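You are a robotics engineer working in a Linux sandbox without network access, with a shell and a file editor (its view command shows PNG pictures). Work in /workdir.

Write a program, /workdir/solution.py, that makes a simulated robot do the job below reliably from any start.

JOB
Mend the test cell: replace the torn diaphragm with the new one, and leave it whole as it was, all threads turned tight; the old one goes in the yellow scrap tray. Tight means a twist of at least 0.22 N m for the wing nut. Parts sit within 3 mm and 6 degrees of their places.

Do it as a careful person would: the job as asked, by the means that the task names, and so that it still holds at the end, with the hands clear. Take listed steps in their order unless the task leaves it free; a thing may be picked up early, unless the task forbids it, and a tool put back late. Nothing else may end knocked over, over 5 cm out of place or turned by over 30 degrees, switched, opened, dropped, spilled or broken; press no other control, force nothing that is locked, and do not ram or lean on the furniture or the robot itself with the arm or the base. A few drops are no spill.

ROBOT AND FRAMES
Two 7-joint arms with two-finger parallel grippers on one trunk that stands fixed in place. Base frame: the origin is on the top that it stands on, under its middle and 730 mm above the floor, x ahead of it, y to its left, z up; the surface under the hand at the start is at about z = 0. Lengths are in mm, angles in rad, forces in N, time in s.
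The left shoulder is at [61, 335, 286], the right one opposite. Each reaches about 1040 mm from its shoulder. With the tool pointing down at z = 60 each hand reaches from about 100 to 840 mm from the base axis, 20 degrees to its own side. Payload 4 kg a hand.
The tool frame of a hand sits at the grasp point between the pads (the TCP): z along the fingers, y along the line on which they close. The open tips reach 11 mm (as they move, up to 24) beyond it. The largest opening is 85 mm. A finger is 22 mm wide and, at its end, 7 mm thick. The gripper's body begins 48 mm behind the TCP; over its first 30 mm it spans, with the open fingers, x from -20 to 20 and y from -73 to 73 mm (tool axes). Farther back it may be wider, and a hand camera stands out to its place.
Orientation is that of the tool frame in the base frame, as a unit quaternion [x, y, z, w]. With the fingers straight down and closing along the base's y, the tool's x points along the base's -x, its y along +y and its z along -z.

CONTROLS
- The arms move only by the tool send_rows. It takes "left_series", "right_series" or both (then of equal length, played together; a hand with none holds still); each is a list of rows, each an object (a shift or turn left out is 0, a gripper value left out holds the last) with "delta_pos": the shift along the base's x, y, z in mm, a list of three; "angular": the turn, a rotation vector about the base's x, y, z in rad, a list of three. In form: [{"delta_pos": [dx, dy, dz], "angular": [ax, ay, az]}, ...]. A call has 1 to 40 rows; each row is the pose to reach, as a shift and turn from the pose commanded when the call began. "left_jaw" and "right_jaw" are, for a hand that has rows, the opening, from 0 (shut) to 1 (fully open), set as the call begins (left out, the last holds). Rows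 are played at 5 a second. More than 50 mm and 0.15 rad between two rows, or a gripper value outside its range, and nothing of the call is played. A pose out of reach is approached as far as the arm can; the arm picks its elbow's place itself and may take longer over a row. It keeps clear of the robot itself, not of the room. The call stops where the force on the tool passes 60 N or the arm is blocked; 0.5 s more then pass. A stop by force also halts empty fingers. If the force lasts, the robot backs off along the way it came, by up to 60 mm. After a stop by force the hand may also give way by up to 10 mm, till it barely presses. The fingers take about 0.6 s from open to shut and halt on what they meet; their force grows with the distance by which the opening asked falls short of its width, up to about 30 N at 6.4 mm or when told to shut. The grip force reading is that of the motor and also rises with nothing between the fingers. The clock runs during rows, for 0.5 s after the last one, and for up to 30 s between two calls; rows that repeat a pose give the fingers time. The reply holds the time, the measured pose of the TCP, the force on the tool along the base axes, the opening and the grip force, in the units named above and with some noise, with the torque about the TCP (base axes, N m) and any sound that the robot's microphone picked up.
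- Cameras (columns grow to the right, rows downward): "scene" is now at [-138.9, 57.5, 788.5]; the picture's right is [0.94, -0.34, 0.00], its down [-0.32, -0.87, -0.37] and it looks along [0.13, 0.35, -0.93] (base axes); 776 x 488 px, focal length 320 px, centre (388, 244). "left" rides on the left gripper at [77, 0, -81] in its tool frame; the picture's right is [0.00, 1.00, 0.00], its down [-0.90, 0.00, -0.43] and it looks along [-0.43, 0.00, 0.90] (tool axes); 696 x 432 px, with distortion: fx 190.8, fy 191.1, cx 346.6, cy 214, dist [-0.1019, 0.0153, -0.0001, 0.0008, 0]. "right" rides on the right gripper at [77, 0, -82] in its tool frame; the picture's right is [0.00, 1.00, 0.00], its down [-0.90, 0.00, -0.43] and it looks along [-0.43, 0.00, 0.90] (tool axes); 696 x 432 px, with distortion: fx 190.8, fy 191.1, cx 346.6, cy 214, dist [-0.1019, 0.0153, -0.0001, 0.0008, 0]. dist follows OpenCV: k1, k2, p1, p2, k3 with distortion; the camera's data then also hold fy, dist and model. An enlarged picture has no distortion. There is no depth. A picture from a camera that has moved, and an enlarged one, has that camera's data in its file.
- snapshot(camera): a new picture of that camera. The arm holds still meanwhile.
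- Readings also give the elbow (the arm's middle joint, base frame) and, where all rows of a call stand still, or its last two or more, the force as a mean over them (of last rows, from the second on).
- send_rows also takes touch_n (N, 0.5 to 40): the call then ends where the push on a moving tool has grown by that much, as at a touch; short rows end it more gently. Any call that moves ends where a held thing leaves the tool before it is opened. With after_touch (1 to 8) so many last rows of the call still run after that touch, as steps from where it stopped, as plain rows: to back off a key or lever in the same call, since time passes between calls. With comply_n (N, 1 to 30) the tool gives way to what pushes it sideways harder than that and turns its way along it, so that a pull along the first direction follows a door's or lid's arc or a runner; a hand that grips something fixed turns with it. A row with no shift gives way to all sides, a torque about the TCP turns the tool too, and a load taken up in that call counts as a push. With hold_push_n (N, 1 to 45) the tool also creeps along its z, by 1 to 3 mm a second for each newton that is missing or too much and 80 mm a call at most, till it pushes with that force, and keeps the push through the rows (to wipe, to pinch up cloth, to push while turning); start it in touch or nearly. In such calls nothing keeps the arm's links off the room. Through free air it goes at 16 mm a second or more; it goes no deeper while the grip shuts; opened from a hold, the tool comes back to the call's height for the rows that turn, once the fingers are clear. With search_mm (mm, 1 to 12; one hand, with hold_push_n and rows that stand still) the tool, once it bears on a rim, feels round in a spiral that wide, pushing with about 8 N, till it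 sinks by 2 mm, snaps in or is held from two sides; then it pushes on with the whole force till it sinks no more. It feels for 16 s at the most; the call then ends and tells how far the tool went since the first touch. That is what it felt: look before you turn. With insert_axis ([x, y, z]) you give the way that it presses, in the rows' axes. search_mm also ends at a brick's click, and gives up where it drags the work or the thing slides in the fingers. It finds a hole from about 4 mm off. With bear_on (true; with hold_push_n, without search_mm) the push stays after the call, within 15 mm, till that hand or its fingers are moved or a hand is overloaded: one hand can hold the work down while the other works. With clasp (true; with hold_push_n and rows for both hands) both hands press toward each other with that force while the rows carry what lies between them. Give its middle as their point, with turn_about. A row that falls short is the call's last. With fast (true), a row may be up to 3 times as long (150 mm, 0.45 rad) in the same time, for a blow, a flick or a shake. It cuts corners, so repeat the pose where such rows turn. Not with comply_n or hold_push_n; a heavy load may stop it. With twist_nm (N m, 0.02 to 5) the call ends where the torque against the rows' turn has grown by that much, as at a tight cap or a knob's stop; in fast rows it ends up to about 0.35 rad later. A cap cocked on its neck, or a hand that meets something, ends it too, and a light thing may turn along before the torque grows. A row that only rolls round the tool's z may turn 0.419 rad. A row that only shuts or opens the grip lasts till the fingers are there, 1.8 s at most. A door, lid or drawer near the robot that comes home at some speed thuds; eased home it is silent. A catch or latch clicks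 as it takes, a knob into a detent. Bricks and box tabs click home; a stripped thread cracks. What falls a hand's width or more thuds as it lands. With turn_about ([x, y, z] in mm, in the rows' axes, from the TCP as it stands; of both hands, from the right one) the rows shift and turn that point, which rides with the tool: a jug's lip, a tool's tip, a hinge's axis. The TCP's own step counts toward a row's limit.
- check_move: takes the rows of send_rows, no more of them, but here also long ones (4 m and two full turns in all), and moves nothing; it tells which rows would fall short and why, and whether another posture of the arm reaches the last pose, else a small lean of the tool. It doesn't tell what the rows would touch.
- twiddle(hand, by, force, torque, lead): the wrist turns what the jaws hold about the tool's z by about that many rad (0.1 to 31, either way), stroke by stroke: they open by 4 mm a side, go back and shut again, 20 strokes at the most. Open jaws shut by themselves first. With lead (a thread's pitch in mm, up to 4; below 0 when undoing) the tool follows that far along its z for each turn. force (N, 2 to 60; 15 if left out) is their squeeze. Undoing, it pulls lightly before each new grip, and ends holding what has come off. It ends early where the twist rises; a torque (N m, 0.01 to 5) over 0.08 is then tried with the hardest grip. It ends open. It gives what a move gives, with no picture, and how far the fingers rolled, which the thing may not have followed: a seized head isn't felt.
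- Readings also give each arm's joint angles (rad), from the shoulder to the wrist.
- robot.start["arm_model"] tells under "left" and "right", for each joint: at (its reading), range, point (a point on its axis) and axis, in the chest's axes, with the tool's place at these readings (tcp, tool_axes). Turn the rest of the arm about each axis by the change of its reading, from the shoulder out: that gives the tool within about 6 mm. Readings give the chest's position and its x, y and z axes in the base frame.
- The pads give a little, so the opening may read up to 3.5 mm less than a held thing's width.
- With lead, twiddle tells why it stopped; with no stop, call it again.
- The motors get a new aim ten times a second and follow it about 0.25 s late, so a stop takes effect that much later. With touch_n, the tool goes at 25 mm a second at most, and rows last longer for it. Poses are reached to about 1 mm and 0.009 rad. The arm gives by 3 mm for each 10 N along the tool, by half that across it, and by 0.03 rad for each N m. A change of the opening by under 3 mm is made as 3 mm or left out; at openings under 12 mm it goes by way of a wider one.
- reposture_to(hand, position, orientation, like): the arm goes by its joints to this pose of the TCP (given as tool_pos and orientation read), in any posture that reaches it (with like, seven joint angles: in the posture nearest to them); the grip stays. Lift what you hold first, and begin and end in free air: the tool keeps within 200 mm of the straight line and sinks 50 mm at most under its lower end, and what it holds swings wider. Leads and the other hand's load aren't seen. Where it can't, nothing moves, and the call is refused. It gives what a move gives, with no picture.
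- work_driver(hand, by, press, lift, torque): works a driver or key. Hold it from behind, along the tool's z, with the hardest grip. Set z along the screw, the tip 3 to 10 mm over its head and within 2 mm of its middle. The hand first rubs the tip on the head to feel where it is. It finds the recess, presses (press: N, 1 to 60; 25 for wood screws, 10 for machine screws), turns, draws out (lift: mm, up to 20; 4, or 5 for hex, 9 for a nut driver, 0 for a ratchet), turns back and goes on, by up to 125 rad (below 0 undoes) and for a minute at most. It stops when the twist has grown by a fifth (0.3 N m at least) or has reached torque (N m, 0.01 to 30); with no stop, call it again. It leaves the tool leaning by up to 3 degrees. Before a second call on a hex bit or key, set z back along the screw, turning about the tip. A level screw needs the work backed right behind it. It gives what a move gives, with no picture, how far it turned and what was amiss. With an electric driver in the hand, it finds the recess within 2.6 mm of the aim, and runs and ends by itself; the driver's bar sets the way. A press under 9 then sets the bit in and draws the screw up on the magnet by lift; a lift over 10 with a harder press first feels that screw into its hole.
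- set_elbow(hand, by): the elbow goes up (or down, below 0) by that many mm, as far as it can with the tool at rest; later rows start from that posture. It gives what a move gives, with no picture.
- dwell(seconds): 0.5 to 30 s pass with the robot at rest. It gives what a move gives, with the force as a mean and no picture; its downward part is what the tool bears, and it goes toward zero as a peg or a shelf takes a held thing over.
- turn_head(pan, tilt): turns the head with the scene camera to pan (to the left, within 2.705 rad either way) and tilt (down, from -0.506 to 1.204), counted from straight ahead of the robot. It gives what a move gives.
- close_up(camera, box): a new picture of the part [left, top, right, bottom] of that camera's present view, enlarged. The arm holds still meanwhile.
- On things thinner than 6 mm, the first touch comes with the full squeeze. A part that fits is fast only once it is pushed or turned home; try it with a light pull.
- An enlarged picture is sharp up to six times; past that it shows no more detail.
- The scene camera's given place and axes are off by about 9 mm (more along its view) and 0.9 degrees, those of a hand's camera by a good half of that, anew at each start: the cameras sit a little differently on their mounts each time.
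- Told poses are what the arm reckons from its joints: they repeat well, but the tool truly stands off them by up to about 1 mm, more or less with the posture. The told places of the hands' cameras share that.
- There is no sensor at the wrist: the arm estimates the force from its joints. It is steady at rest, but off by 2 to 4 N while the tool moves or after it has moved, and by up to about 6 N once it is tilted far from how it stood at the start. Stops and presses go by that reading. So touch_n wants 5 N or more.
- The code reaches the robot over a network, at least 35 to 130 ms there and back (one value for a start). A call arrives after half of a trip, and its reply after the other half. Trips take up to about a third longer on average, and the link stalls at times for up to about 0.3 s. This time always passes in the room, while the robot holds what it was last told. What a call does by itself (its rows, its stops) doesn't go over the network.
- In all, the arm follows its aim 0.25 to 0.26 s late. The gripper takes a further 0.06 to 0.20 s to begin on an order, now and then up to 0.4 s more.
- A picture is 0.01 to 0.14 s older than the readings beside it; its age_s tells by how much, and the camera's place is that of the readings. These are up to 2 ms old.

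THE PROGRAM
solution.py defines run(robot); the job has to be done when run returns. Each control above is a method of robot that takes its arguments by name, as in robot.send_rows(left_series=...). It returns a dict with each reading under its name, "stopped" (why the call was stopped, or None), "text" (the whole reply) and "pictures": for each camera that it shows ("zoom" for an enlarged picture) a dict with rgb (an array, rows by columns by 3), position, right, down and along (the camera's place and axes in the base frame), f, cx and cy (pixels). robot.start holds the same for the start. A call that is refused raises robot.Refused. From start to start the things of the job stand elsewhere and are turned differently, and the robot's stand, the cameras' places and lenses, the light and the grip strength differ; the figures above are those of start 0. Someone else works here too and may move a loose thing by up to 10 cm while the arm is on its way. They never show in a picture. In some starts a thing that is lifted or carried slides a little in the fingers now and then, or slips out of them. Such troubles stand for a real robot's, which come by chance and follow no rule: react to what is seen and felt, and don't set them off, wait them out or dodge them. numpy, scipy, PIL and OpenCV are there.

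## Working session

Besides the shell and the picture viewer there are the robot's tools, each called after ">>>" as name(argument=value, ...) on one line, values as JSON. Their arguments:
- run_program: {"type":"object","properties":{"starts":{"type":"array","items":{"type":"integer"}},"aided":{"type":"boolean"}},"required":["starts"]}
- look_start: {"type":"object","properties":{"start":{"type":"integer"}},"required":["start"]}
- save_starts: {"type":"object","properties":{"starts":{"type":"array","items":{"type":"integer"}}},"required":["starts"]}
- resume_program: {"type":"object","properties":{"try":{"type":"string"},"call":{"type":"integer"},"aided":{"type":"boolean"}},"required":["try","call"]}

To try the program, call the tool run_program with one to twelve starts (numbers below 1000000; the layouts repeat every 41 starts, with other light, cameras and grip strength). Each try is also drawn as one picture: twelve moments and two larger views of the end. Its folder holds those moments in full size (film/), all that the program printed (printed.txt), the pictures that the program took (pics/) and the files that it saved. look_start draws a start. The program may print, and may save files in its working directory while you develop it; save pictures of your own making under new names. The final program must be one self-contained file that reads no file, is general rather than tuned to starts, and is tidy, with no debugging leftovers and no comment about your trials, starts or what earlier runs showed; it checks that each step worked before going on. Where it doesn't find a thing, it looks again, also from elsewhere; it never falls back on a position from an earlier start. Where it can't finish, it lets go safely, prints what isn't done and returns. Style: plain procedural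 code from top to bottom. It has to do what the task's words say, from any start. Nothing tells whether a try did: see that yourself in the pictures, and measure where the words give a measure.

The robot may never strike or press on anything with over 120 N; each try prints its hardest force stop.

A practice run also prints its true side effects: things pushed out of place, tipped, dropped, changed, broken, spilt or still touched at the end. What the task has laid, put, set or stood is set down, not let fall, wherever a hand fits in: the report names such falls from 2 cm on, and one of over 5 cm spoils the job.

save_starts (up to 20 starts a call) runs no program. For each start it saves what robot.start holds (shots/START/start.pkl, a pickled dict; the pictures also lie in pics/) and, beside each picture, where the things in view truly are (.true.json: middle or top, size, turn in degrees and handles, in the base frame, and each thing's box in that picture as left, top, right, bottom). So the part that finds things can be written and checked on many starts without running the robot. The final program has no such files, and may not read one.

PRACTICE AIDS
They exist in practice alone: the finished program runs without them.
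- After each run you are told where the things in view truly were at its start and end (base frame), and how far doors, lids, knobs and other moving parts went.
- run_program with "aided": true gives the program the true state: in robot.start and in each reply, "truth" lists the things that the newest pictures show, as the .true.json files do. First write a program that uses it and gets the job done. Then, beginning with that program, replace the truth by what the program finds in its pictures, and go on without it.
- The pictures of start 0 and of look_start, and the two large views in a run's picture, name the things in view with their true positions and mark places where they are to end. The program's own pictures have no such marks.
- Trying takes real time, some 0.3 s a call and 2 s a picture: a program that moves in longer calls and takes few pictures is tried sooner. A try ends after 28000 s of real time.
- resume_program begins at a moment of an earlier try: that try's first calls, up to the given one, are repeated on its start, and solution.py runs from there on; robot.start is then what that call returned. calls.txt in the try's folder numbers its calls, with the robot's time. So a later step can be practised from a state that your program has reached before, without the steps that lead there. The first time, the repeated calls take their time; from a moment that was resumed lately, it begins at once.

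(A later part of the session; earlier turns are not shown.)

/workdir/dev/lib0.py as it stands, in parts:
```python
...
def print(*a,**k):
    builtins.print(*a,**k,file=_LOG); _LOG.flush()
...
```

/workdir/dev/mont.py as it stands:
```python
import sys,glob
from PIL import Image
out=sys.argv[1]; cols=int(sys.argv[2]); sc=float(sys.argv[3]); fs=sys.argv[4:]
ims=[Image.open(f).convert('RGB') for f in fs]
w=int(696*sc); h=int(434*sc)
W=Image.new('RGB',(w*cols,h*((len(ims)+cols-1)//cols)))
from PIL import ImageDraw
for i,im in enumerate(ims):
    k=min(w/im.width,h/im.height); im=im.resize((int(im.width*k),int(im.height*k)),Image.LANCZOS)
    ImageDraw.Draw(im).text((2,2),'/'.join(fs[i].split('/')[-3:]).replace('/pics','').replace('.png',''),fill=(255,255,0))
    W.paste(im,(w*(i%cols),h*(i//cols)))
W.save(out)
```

>>> run_program(starts=[2,3,4,7,10,11,12,15,16,17,35,39], aided=true)

```text
start 2: the program ran to its end; ended at 108 s after 93 calls; force stops 0; side effects: none; picture: runs/013_start2/film.png
truly, at the start (base frame, mm): new diaphragm middle [55.0, 141.0, 10.0], turned 129.0 degrees; clamp ring middle [226.0, 226.0, 46.0], turned -135.0 degrees; cell cover middle [226.0, 226.0, 72.0], turned -135.0 degrees; wing nut middle [274.0, 274.0, 75.0], turned -135.0 degrees; wing nut middle [178.0, 178.0, 75.0], turned -135.0 degrees; yellow scrap tray top [392.0, 350.0, 4.0], turned -135.0 degrees; leaflet middle [423.0, 62.0, 133.0], turned -128.0 degrees; air hose middle [459.0, 657.0, 3.0]; air hose middle [530.0, 587.0, 3.0]; scrap tray middle [392.0, 350.0, 14.0], turned -135.0 degrees; hose plug middle [542.0, 708.0, 8.0], turned -19.0 degrees; hose plug middle [511.0, 740.0, 8.0], turned 122.0 degrees; hose plug middle [581.0, 669.0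, 8.0], turned 103.0 degrees; hose plug middle [612.0, 638.0, 8.0], turned -32.0 degrees
truly, at the end (base frame, mm): new diaphragm middle [54.0, 143.0, 10.0], turned 129.0 degrees; clamp ring middle [226.0, 226.0, 46.0], turned -135.0 degrees; cell cover middle [226.0, 226.0, 72.0], turned -135.0 degrees; wing nut middle [274.0, 274.0, 75.0], turned -135.0 degrees; wing nut middle [178.0, 178.0, 75.0], turned -135.0 degrees; yellow scrap tray top [392.0, 350.0, 4.0], turned -135.0 degrees; stud cap middle [-102.0, -42.0, 12.0], turned -133.0 degrees; stud cap middle [-148.0, 4.0, 12.0], turned -125.0 degrees; cable grommet middle [-194.0, 51.0, 15.0], turned -127.0 degrees; square bung middle [-150.0, -90.0, 9.0], turned -125.0 degrees; blanking plug middle [-196.0, -42.0, 12.0], turned -138.0 degrees; square bung middle [-244.0, 3.0, 9.0], turned -136.0 degrees; leaflet middle [423.0, 62.0, 133.0], turned -128.0 degrees; scrap tray middle [392.0, 350.0, 14.0], turned -135.0 degrees

start 3: the program ran to its end; ended at 106 s after 93 calls; force stops 0; side effects: none; picture: runs/013_start3/film.png
truly, at the start (base frame, mm): new diaphragm middle [284.0, 144.0, 10.0], turned 14.0 degrees; clamp ring middle [156.0, 156.0, 46.0], turned -135.0 degrees; cell cover middle [156.0, 156.0, 72.0], turned -135.0 degrees; wing nut middle [204.0, 204.0, 75.0], turned -135.0 degrees; wing nut middle [107.0, 107.0, 75.0], turned -135.0 degrees; yellow scrap tray top [322.0, 279.0, 4.0], turned -135.0 degrees; leaflet middle [417.0, 44.0, 133.0], turned -139.0 degrees; air hose middle [388.0, 586.0, 3.0]; air hose middle [459.0, 516.0, 3.0]; hose plug middle [471.0, 638.0, 8.0], turned -19.0 degrees; hose plug middle [511.0, 598.0, 8.0], turned 103.0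 degrees; hose plug middle [440.0, 669.0, 8.0], turned 122.0 degrees; hose plug middle [542.0, 567.0, 8.0], turned -32.0 degrees; scrap tray middle [322.0, 279.0, 14.0], turned -135.0 degrees
truly, at the end (base frame, mm): new diaphragm middle [284.0, 144.0, 10.0], turned 12.0 degrees; clamp ring middle [156.0, 156.0, 46.0], turned -135.0 degrees; cell cover middle [156.0, 156.0, 72.0], turned -135.0 degrees; wing nut middle [204.0, 204.0, 75.0], turned -135.0 degrees; wing nut middle [107.0, 107.0, 75.0], turned -135.0 degrees; yellow scrap tray top [322.0, 279.0, 4.0], turned -135.0 degrees; leaflet middle [417.0, 44.0, 133.0], turned -139.0 degrees; scrap tray middle [322.0, 279.0, 14.0], turned -135.0 degrees; hose plug middle [440.0, 669.0, 8.0], turned 122.0 degrees; air hose middle [459.0, 516.0, 3.0]; hose plug middle [471.0, 638.0, 8.0], turned -19.0 degrees; air hose middle [388.0, 586.0, 3.0]

start 4: the program ran to its end; ended at 26 s after 20 calls; force stops 0; side effects: none; picture: runs/013_start4/film.png
truly, at the start (base frame, mm): new diaphragm middle [41.0, 211.0, 10.0], turned -75.0 degrees; clamp ring middle [156.0, 156.0, 46.0], turned -135.0 degrees; cell cover middle [156.0, 156.0, 72.0], turned -135.0 degrees; wing nut middle [204.0, 204.0, 75.0], turned -135.0 degrees; wing nut middle [107.0, 107.0, 75.0], turned -135.0 degrees; yellow scrap tray top [322.0, 279.0, 4.0], turned -135.0 degrees; leaflet middle [431.0, 50.0, 133.0], turned -143.0 degrees; air hose middle [459.0, 516.0, 3.0]; air hose middle [388.0, 586.0, 3.0]; hose plug middle [511.0, 598.0, 8.0], turned 103.0 degrees; hose plug middle [542.0, 567.0, 8.0], turned -32.0 degrees; hose plug middle [471.0, 638.0, 8.0], turned -19.0 degrees; hose plug middle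 [440.0, 669.0, 8.0], turned 122.0 degrees; scrap tray middle [322.0, 279.0, 14.0], turned -135.0 degrees
truly, at the end (base frame, mm): new diaphragm middle [41.0, 211.0, 10.0], turned -75.0 degrees; clamp ring middle [156.0, 156.0, 46.0], turned -135.0 degrees; cell cover middle [156.0, 156.0, 72.0], turned -135.0 degrees; wing nut middle [204.0, 204.0, 75.0], turned -135.0 degrees; wing nut middle [107.0, 107.0, 75.0], turned -135.0 degrees; yellow scrap tray top [322.0, 279.0, 4.0], turned -135.0 degrees; scrap tray middle [322.0, 279.0, 14.0], turned -135.0 degrees; leaflet middle [431.0, 50.0, 133.0], turned -143.0 degrees; stud cap middle [-219.0, -66.0, 12.0], turned -125.0 degrees; stud cap middle [-172.0, -113.0, 12.0], turned -133.0 degrees; hose plug middle [440.0, 669.0, 8.0], turned 122.0 degrees; cable grommet middle [-265.0, -20.0, 15.0], turned -127.0 degrees; blanking plug middle [-126.0, -160.0, 12.0], turned -146.0 degrees; hose plug middle [471.0, 638.0, 8.0], turned -19.0 degrees; air hose middle [388.0, 586.0, 3.0]

start 7: the program ran to its end; ended at 106 s after 93 calls; force stops 0; side effects: none; picture: runs/013_start7/film.png
truly, at the start (base frame, mm): new diaphragm middle [323.0, -608.0, 10.0], turned -28.0 degrees; clamp ring middle [339.0, -481.0, 46.0], turned -45.0 degrees; cell cover middle [339.0, -481.0, 72.0], turned -45.0 degrees; wing nut middle [291.0, -433.0, 75.0], turned -45.0 degrees; wing nut middle [388.0, -529.0, 75.0], turned -45.0 degrees; yellow scrap tray top [216.0, -315.0, 4.0], turned -45.0 degrees; leaflet middle [560.0, -266.0, 133.0], turned -51.0 degrees; scrap tray middle [216.0, -315.0, 14.0], turned -45.0 degrees
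truly, at the end (base frame, mm): new diaphragm middle [323.0, -608.0, 10.0], turned -29.0 degrees; clamp ring middle [339.0, -481.0, 46.0], turned -45.0 degrees; cell cover middle [339.0, -481.0, 72.0], turned -45.0 degrees; wing nut middle [291.0, -433.0, 75.0], turned -45.0 degrees; wing nut middle [388.0, -529.0, 75.0], turned -45.0 degrees; yellow scrap tray top [216.0, -315.0, 4.0], turned -45.0 degrees; scrap tray middle [216.0, -315.0, 14.0], turned -45.0 degrees; stud cap middle [562.0, -855.0, 12.0], turned -35.0 degrees; stud cap middle [608.0, -809.0, 12.0], turned -43.0 degrees; cable grommet middle [515.0, -901.0, 15.0], turned -37.0 degrees; blanking plug middle [655.0, -762.0, 12.0], turned -56.0 degrees; leaflet middle [560.0, -266.0, 133.0], turned -51.0 degrees; blanking plug middle [608.0, -903.0, 12.0], turned -48.0 degrees; square bung middle [656.0, -857.0, 9.0], turned -35.0 degrees; square bung middle [563.0, -951.0, 9.0], turned -46.0 degrees

start 10: the program ran to its end; ended at 107 s after 93 calls; force stops 0; side effects: none; picture: runs/013_start10/film.png
truly, at the start (base frame, mm): new diaphragm middle [260.0, 175.0, 10.0], turned 179.0 degrees; clamp ring middle [156.0, 226.0, 46.0], turned -135.0 degrees; cell cover middle [156.0, 226.0, 72.0], turned -135.0 degrees; wing nut middle [204.0, 274.0, 75.0], turned -135.0 degrees; wing nut middle [107.0, 178.0, 75.0], turned -135.0 degrees; yellow scrap tray top [322.0, 350.0, 4.0], turned -135.0 degrees; leaflet middle [346.0, 4.0, 133.0], turned -140.0 degrees; air hose middle [459.0, 587.0, 3.0]; scrap tray middle [322.0, 350.0, 14.0], turned -135.0 degrees; air hose middle [388.0, 657.0, 3.0]; hose plug middle [542.0, 638.0, 8.0], turned -32.0 degrees; hose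 plug middle [511.0, 669.0, 8.0], turned 103.0 degrees; hose plug middle [471.0, 708.0, 8.0], turned -19.0 degrees; hose plug middle [440.0, 740.0, 8.0], turned 122.0 degrees
truly, at the end (base frame, mm): new diaphragm middle [259.0, 176.0, 10.0], turned 179.0 degrees; clamp ring middle [156.0, 226.0, 46.0], turned -135.0 degrees; cell cover middle [156.0, 226.0, 72.0], turned -135.0 degrees; wing nut middle [204.0, 274.0, 75.0], turned -135.0 degrees; wing nut middle [107.0, 178.0, 75.0], turned -135.0 degrees; yellow scrap tray top [322.0, 350.0, 4.0], turned -135.0 degrees; leaflet middle [346.0, 4.0, 133.0], turned -140.0 degrees; scrap tray middle [322.0, 350.0, 14.0], turned -135.0 degrees

start 11: the program ran to its end; ended at 112 s after 93 calls; force stops 0; side effects: none; picture: runs/013_start11/film.png
truly, at the start (base frame, mm): new diaphragm middle [132.0, 73.0, 10.0], turned -72.0 degrees; clamp ring middle [226.0, 226.0, 46.0], turned -135.0 degrees; cell cover middle [226.0, 226.0, 72.0], turned -135.0 degrees; wing nut middle [274.0, 274.0, 75.0], turned -135.0 degrees; wing nut middle [178.0, 178.0, 75.0], turned -135.0 degrees; yellow scrap tray top [392.0, 350.0, 4.0], turned -135.0 degrees; leaflet middle [479.0, 84.0, 133.0], turned -139.0 degrees; scrap tray middle [392.0, 350.0, 14.0], turned -135.0 degrees; air hose middle [530.0, 587.0, 3.0]; air hose middle [459.0, 657.0, 3.0]; hose plug middle [581.0, 669.0, 8.0], turned 103.0 degrees; hose plug middle [612.0, 638.0, 8.0], turned -32.0 degrees; hose plug middle [542.0, 708.0, 8.0], turned -19.0 degrees; hose plug middle [511.0, 740.0, 8.0], turned 122.0 degrees
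truly, at the end (base frame, mm): new diaphragm middle [132.0, 74.0, 10.0], turned -73.0 degrees; cell cover middle [226.0, 226.0, 72.0], turned -135.0 degrees; wing nut middle [274.0, 274.0, 75.0], turned -135.0 degrees; wing nut middle [178.0, 178.0, 75.0], turned -135.0 degrees; yellow scrap tray top [392.0, 350.0, 4.0], turned -135.0 degrees; blanking plug middle [-55.0, -89.0, 12.0], turned -146.0 degrees; stud cap middle [-148.0, 4.0, 12.0], turned -125.0 degrees; gaiter middle [-105.0, -137.0, 18.0], turned -137.0 degrees; square bung middle [-55.0, -183.0, 9.0], turned -141.0 degrees; leaflet middle [479.0, 84.0, 133.0], turned -139.0 degrees; cable grommet middle [-194.0, 51.0, 15.0], turned -127.0 degrees; blanking plug middle [-196.0, -42.0, 12.0], turned -138.0 degrees; scrap tray middle [392.0, 350.0, 14.0], turned -135.0 degrees; square bung middle [-244.0, 3.0, 9.0], turned -136.0 degrees

start 12: the program ran to its end; ended at 108 s after 93 calls; force stops 0; side effects: none; picture: runs/013_start12/film.png
truly, at the start (base frame, mm): new diaphragm middle [267.0, 179.0, 10.0], turned -4.0 degrees; clamp ring middle [156.0, 226.0, 46.0], turned -135.0 degrees; cell cover middle [156.0, 226.0, 72.0], turned -135.0 degrees; wing nut middle [204.0, 274.0, 75.0], turned -135.0 degrees; wing nut middle [107.0, 178.0, 75.0], turned -135.0 degrees; yellow scrap tray top [322.0, 350.0, 4.0], turned -135.0 degrees; leaflet middle [391.0, 77.0, 133.0], turned -136.0 degrees; air hose middle [459.0, 587.0, 3.0]; scrap tray middle [322.0, 350.0, 14.0], turned -135.0 degrees; hose plug middle [542.0, 638.0, 8.0], turned -32.0 degrees; air hose middle [388.0, 657.0, 3.0]; hose plug middle [511.0, 669.0, 8.0], turned 103.0 degrees; hose plug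 middle [471.0, 708.0, 8.0], turned -19.0 degrees
truly, at the end (base frame, mm): new diaphragm middle [269.0, 178.0, 10.0], turned -5.0 degrees; clamp ring middle [156.0, 226.0, 46.0], turned -135.0 degrees; cell cover middle [156.0, 226.0, 72.0], turned -135.0 degrees; wing nut middle [204.0, 274.0, 75.0], turned -135.0 degrees; wing nut middle [107.0, 178.0, 75.0], turned -135.0 degrees; yellow scrap tray top [322.0, 350.0, 4.0], turned -135.0 degrees; leaflet middle [391.0, 77.0, 133.0], turned -136.0 degrees; scrap tray middle [322.0, 350.0, 14.0], turned -135.0 degrees

start 15: the program ran to its end; ended at 107 s after 93 calls; force stops 0; side effects: none; picture: runs/013_start15/film.png
truly, at the start (base frame, mm): new diaphragm middle [68.0, 78.0, 10.0], turned -91.0 degrees; clamp ring middle [226.0, 226.0, 46.0], turned -135.0 degrees; cell cover middle [226.0, 226.0, 72.0], turned -135.0 degrees; wing nut middle [274.0, 274.0, 75.0], turned -135.0 degrees; wing nut middle [178.0, 178.0, 75.0], turned -135.0 degrees; yellow scrap tray top [392.0, 350.0, 4.0], turned -135.0 degrees; leaflet middle [510.0, 149.0, 133.0], turned -139.0 degrees; scrap tray middle [392.0, 350.0, 14.0], turned -135.0 degrees; air hose middle [530.0, 587.0, 3.0]; air hose middle [459.0, 657.0, 3.0]; hose plug middle [612.0, 638.0, 8.0], turned -32.0 degrees; hose plug middle [581.0, 669.0, 8.0], turned 103.0 degrees; hose plug middle [542.0, 708.0, 8.0], turned -19.0 degrees; hose plug middle [511.0, 740.0, 8.0], turned 122.0 degrees
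truly, at the end (base frame, mm): new diaphragm middle [68.0, 80.0, 10.0], turned -91.0 degrees; cell cover middle [226.0, 226.0, 72.0], turned -135.0 degrees; wing nut middle [274.0, 274.0, 75.0], turned -135.0 degrees; wing nut middle [178.0, 178.0, 75.0], turned -135.0 degrees; yellow scrap tray top [392.0, 350.0, 4.0], turned -135.0 degrees; blanking plug middle [-55.0, -89.0, 12.0], turned -146.0 degrees; stud cap middle [-148.0, 4.0, 12.0], turned -125.0 degrees; cable grommet middle [-194.0, 51.0, 15.0], turned -127.0 degrees; gaiter middle [-105.0, -137.0, 18.0], turned -137.0 degrees; square bung middle [-55.0, -183.0, 9.0], turned -141.0 degrees; square bung middle [-244.0, 3.0, 9.0], turned -136.0 degrees; scrap tray middle [392.0, 350.0, 14.0], turned -135.0 degrees; leaflet middle [510.0, 149.0, 133.0], turned -139.0 degrees

start 16: the program ran to its end; ended at 105 s after 93 calls; force stops 0; side effects: none; picture: runs/013_start16/film.png
truly, at the start (base frame, mm): new diaphragm middle [239.0, -525.0, 10.0], turned -57.0 degrees; clamp ring middle [339.0, -481.0, 46.0], turned -45.0 degrees; cell cover middle [339.0, -481.0, 72.0], turned -45.0 degrees; wing nut middle [291.0, -433.0, 75.0], turned -45.0 degrees; wing nut middle [388.0, -529.0, 75.0], turned -45.0 degrees; yellow scrap tray top [216.0, -315.0, 4.0], turned -45.0 degrees; leaflet middle [506.0, -257.0, 133.0], turned -48.0 degrees; scrap tray middle [216.0, -315.0, 14.0], turned -45.0 degrees
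truly, at the end (base frame, mm): new diaphragm middle [240.0, -526.0, 10.0], turned -58.0 degrees; clamp ring middle [339.0, -481.0, 46.0], turned -45.0 degrees; cell cover middle [339.0, -481.0, 72.0], turned -45.0 degrees; wing nut middle [291.0, -433.0, 75.0], turned -45.0 degrees; wing nut middle [388.0, -529.0, 75.0], turned -45.0 degrees; yellow scrap tray top [216.0, -315.0, 4.0], turned -45.0 degrees; scrap tray middle [216.0, -315.0, 14.0], turned -45.0 degrees; leaflet middle [506.0, -257.0, 133.0], turned -48.0 degrees

start 17: the program ran to its end; ended at 103 s after 93 calls; force stops 0; side effects: none; picture: runs/013_start17/film.png
truly, at the start (base frame, mm): new diaphragm middle [287.0, 210.0, 10.0], turned 18.0 degrees; clamp ring middle [156.0, 226.0, 46.0], turned -135.0 degrees; cell cover middle [156.0, 226.0, 72.0], turned -135.0 degrees; wing nut middle [204.0, 274.0, 75.0], turned -135.0 degrees; wing nut middle [107.0, 178.0, 75.0], turned -135.0 degrees; yellow scrap tray top [322.0, 350.0, 4.0], turned -135.0 degrees; leaflet middle [336.0, 6.0, 133.0], turned -127.0 degrees; air hose middle [459.0, 587.0, 3.0]; hose plug middle [542.0, 638.0, 8.0], turned -32.0 degrees; hose plug middle [511.0, 669.0, 8.0], turned 103.0 degrees; air hose middle [388.0, 657.0, 3.0]; hose plug middle [471.0, 708.0, 8.0], turned -19.0 degrees; scrap tray middle [322.0, 350.0, 14.0], turned -135.0 degrees; hose plug middle [440.0, 740.0, 8.0], turned 122.0 degrees
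truly, at the end (base frame, mm): new diaphragm middle [285.0, 209.0, 10.0], turned 18.0 degrees; cell cover middle [156.0, 226.0, 72.0], turned -135.0 degrees; wing nut middle [204.0, 274.0, 75.0], turned -135.0 degrees; wing nut middle [107.0, 178.0, 75.0], turned -135.0 degrees; yellow scrap tray top [322.0, 350.0, 4.0], turned -135.0 degrees; scrap tray middle [322.0, 350.0, 14.0], turned -135.0 degrees; leaflet middle [336.0, 6.0, 133.0], turned -127.0 degrees; air hose middle [459.0, 587.0, 3.0]

start 35: the program ran to its end; ended at 115 s after 93 calls; force stops 0; side effects: none; picture: runs/013_start35/film.png
truly, at the start (base frame, mm): new diaphragm middle [52.0, 167.0, 10.0], turned -95.0 degrees; clamp ring middle [191.0, 262.0, 46.0], turned -135.0 degrees; cell cover middle [191.0, 262.0, 72.0], turned -135.0 degrees; wing nut middle [239.0, 310.0, 75.0], turned -135.0 degrees; wing nut middle [143.0, 214.0, 75.0], turned -135.0 degrees; yellow scrap tray top [357.0, 385.0, 4.0], turned -135.0 degrees; leaflet middle [414.0, 57.0, 133.0], turned -137.0 degrees; scrap tray middle [357.0, 385.0, 14.0], turned -135.0 degrees; air hose middle [494.0, 622.0, 3.0]; air hose middle [424.0, 692.0, 3.0]; hose plug middle [546.0, 704.0, 8.0], turned 103.0 degrees; hose plug middle [577.0, 673.0, 8.0], turned -32.0 degrees; hose plug middle [506.0, 744.0, 8.0], turned -19.0 degrees; hose plug middle [475.0, 775.0, 8.0], turned 122.0 degrees
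truly, at the end (base frame, mm): new diaphragm middle [54.0, 170.0, 10.0], turned -96.0 degrees; cell cover middle [191.0, 262.0, 72.0], turned -135.0 degrees; wing nut middle [239.0, 310.0, 75.0], turned -135.0 degrees; wing nut middle [143.0, 214.0, 75.0], turned -135.0 degrees; yellow scrap tray top [357.0, 385.0, 4.0], turned -135.0 degrees; stud cap middle [-137.0, -7.0, 12.0], turned -133.0 degrees; blanking plug middle [-91.0, -54.0, 12.0], turned -146.0 degrees; stud cap middle [-183.0, 40.0, 12.0], turned -125.0 degrees; cable grommet middle [-230.0, 86.0, 15.0], turned -127.0 degrees; square bung middle [-185.0, -55.0, 9.0], turned -125.0 degrees; gaiter middle [-140.0, -101.0, 18.0], turned -137.0 degrees; blanking plug middle [-231.0, -7.0, 12.0], turned -138.0 degrees; square bung middle [-90.0, -148.0, 9.0], turned -141.0 degrees; leaflet middle [414.0, 57.0, 133.0], turned -137.0 degrees; scrap tray middle [357.0, 385.0, 14.0], turned -135.0 degrees

start 39: the program ran to its end; ended at 97 s after 93 calls; force stops 0; side effects: none; picture: runs/013_start39/film.png
truly, at the start (base frame, mm): new diaphragm middle [258.0, -544.0, 10.0], turned -113.0 degrees; clamp ring middle [339.0, -481.0, 46.0], turned -45.0 degrees; cell cover middle [339.0, -481.0, 72.0], turned -45.0 degrees; wing nut middle [291.0, -433.0, 75.0], turned -45.0 degrees; wing nut middle [387.0, -529.0, 75.0], turned -45.0 degrees; yellow scrap tray top [216.0, -315.0, 4.0], turned -45.0 degrees; leaflet middle [415.0, -206.0, 133.0], turned -47.0 degrees; scrap tray middle [216.0, -315.0, 14.0], turned -45.0 degrees
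truly, at the end (base frame, mm): new diaphragm middle [258.0, -543.0, 10.0], turned -113.0 degrees; clamp ring middle [339.0, -481.0, 46.0], turned -45.0 degrees; cell cover middle [339.0, -481.0, 72.0], turned -45.0 degrees; wing nut middle [291.0, -433.0, 75.0], turned -45.0 degrees; wing nut middle [387.0, -529.0, 75.0], turned -45.0 degrees; yellow scrap tray top [216.0, -315.0, 4.0], turned -45.0 degrees; scrap tray middle [216.0, -315.0, 14.0], turned -45.0 degrees; leaflet middle [415.0, -206.0, 133.0], turned -47.0 degrees
```

```bash
cd /workdir; python3 - <<'E'
import glob,re
for d in sorted(glob.glob('runs/013*')):
    L=open(d+'/log.txt').read().split('\n')
    offs=[]
    for l in L:
        m=re.search(r'array\(\[(.*?)\]\), (\S+), (\S+)\)',l)
        if m: offs.append([float(x) for x in m[1].split(',')]+[float(m[3])])
    import numpy as np
    o=np.array(offs) if offs else np.zeros((1,4))
    print(d,len(offs),o.min(0),o.max(0),[l[:150] for l in L if 'STOP' in l or 'MOVED' in l or 'unreach' in l or 'sound' in l or 'row' in l])
print(L[-2]); print('\n'.join(x[:170] for x in L[:8]))
E
python3 - <<'E'
import pickle,numpy as np
from PIL import Image
fs=[]
for s in (7,12,35):
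    for k in ('over0','over1'):
        d=pickle.load(open(f'/workdir/runs/013_start{s}/{k}.pkl','rb')); Image.fromarray(d['pictures']['right']['rgb']).save(f'/tmp/{s}{k}.png'); fs.append(f'/tmp/{s}{k}.png')
    d=pickle.load(open(f'/workdir/runs/013_start{s}/cal3.pkl','rb')); Image.fromarray(d['pictures']['zoom']['rgb']).save(f'/tmp/{s}c.png'); fs.append(f'/tmp/{s}c.png')
import os; os.system('python3 /workdir/dev/mont.py /workdir/pics/m.png 3 0.85 '+' '.join(fs))
E
```

```text
runs/013_start10 30 [ -1.4  -0.6 -22.5   0. ] [  0.7   0.9 -20.5   0. ] ['8  t 12.1 p [173.  243.4 240.3] az 45.2 F [-0.2, 0.0, 0.7] T [-0.04, -0.05, 0.09] open 85.3 0.0 j [1.545, 0.719, 0.368, 1.047, -0.244, 1.412, -0.433] ']
runs/013_start11 30 [ -0.7  -0.9 -22.5   0. ] [  1.    0.8 -20.8   0. ] []
runs/013_start12 30 [ -0.8  -1.  -23.    0. ] [  0.7   0.6 -20.1   0. ] []
runs/013_start15 30 [ -0.9  -0.4 -22.5   0. ] [  0.8   1.2 -20.6   0. ] []
runs/013_start16 30 [ -0.8  -1.3 -23.    0. ] [  0.8   0.9 -20.8   0. ] []
runs/013_start17 30 [ -1.6  -0.9 -22.2   0. ] [  0.9   1.1 -20.5   0. ] []
runs/013_start2 30 [ -0.8  -0.4 -22.1   0. ] [  1.    1.  -20.3   0. ] []
runs/013_start3 30 [ -0.9  -0.3 -22.8   0. ] [  0.5   1.1 -20.6   0. ] []
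runs/013_start35 30 [ -0.5  -0.7 -22.5   0. ] [  1.5   1.6 -21.1   0. ] []
runs/013_start39 30 [ -0.7  -1.4 -22.5   0. ] [  1.3   0.9 -20.9   0. ] []
runs/013_start4 0 [0. 0. 0. 0.] [0. 0. 0. 0.] ['unreachable']
runs/013_start7 30 [ -0.8  -0.9 -22.6   0. ] [  0.9   1.1 -21.    0. ] []
dict_keys(['stopped', 'text', 'time', 'left_tool_pos', 'left_orientation', 'left_wrist_force', 'left_ft_torque', 'left_opening', 'left_grasp_force', 'left_joint angles', 'left_elbow', 'right_tool_pos', 'right_orientation', 'right_wrist_force', 'right_ft_torque', 'right_opening', 'right_grasp_force', 'right_joint angles', 'right_elbow', "right joints allow a turn about the tool's z of", 'chest position', 'chest axes', 'head pan, tilt', 'truth', 'pictures'])
3  t 6.6 p [386.5 707.5 399.8] az -85.1 F [0.3, -0.1, 0.0] T [0.07, 0.18, 0.02] open 85.1 0.0 j [-0.731, 0.466, 0.258, 0.96, -0.122, 1.731, 2.429] None ["left joints allo
3  t 6.6 p [ 383.7 -451.7  349.7] az -179.8 F [-0.3, 0.7, -0.5] T [-0.13, 0.04, -0.05] open 85.1 0.1 j [0.272, 0.084, 0.698, 1.651, -0.049, 1.429, -2.705] None ["left joi
4  t 10.6 p [ 339.1 -481.6  350.4] az -44.9 F [0.3, 1.0, 0.1] T [-0.27, 0.22, -0.02] open 85.1 0.0 j [0.12, 0.0, 0.632, 1.721, -0.003, 1.421, -0.272] None ["right joints 
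5  t 11.9 p [ 381.3 -523.1  239.5] az -44.9 F [0.6, 1.2, -0.7] T [-0.11, 0.15, 0.04] open 85.1 0.0 j [0.021, 0.264, 0.71, 1.841, -0.188, 1.107, -0.026] None ["right joint
8  t 13.6 p [ 296.5 -437.7  240.1] az -44.9 F [0.2, 1.0, -0.7] T [-0.08, 0.2, 0.02] open 85.1 0.0 j [0.223, -0.061, 0.627, 2.143, 0.044, 1.045, -0.403] None ["right joint
11  t 15.2 p [ 324.9 -467.6  150.1] az -45.2 F [-0.5, 1.5, 0.1] T [-0.12, 0.17, 0.02] open 85.1 0.0 j [0.066, 0.25, 0.663, 2.215, -0.225, 0.749, -0.038] None ["right join
13  t 17.9 p [ 339.1 -480.9  150.4] az -115.1 F [0.6, 1.0, 1.2] T [-0.16, 0.29, 0.01] open 85.1 0.1 j [0.272, 0.353, 0.979, 2.175, -0.403, 0.806, -1.045] None ["right joi
15  t 20.6 p [ 339.1 -480.9  149.9] az -180.0 F [-1.0, 1.1, 0.3] T [0.01, 0.04, -0.06] open 85.1 0.0 j [0.443, 0.494, 1.292, 2.176, -0.607, 0.92, -1.927] None ["right joi
```

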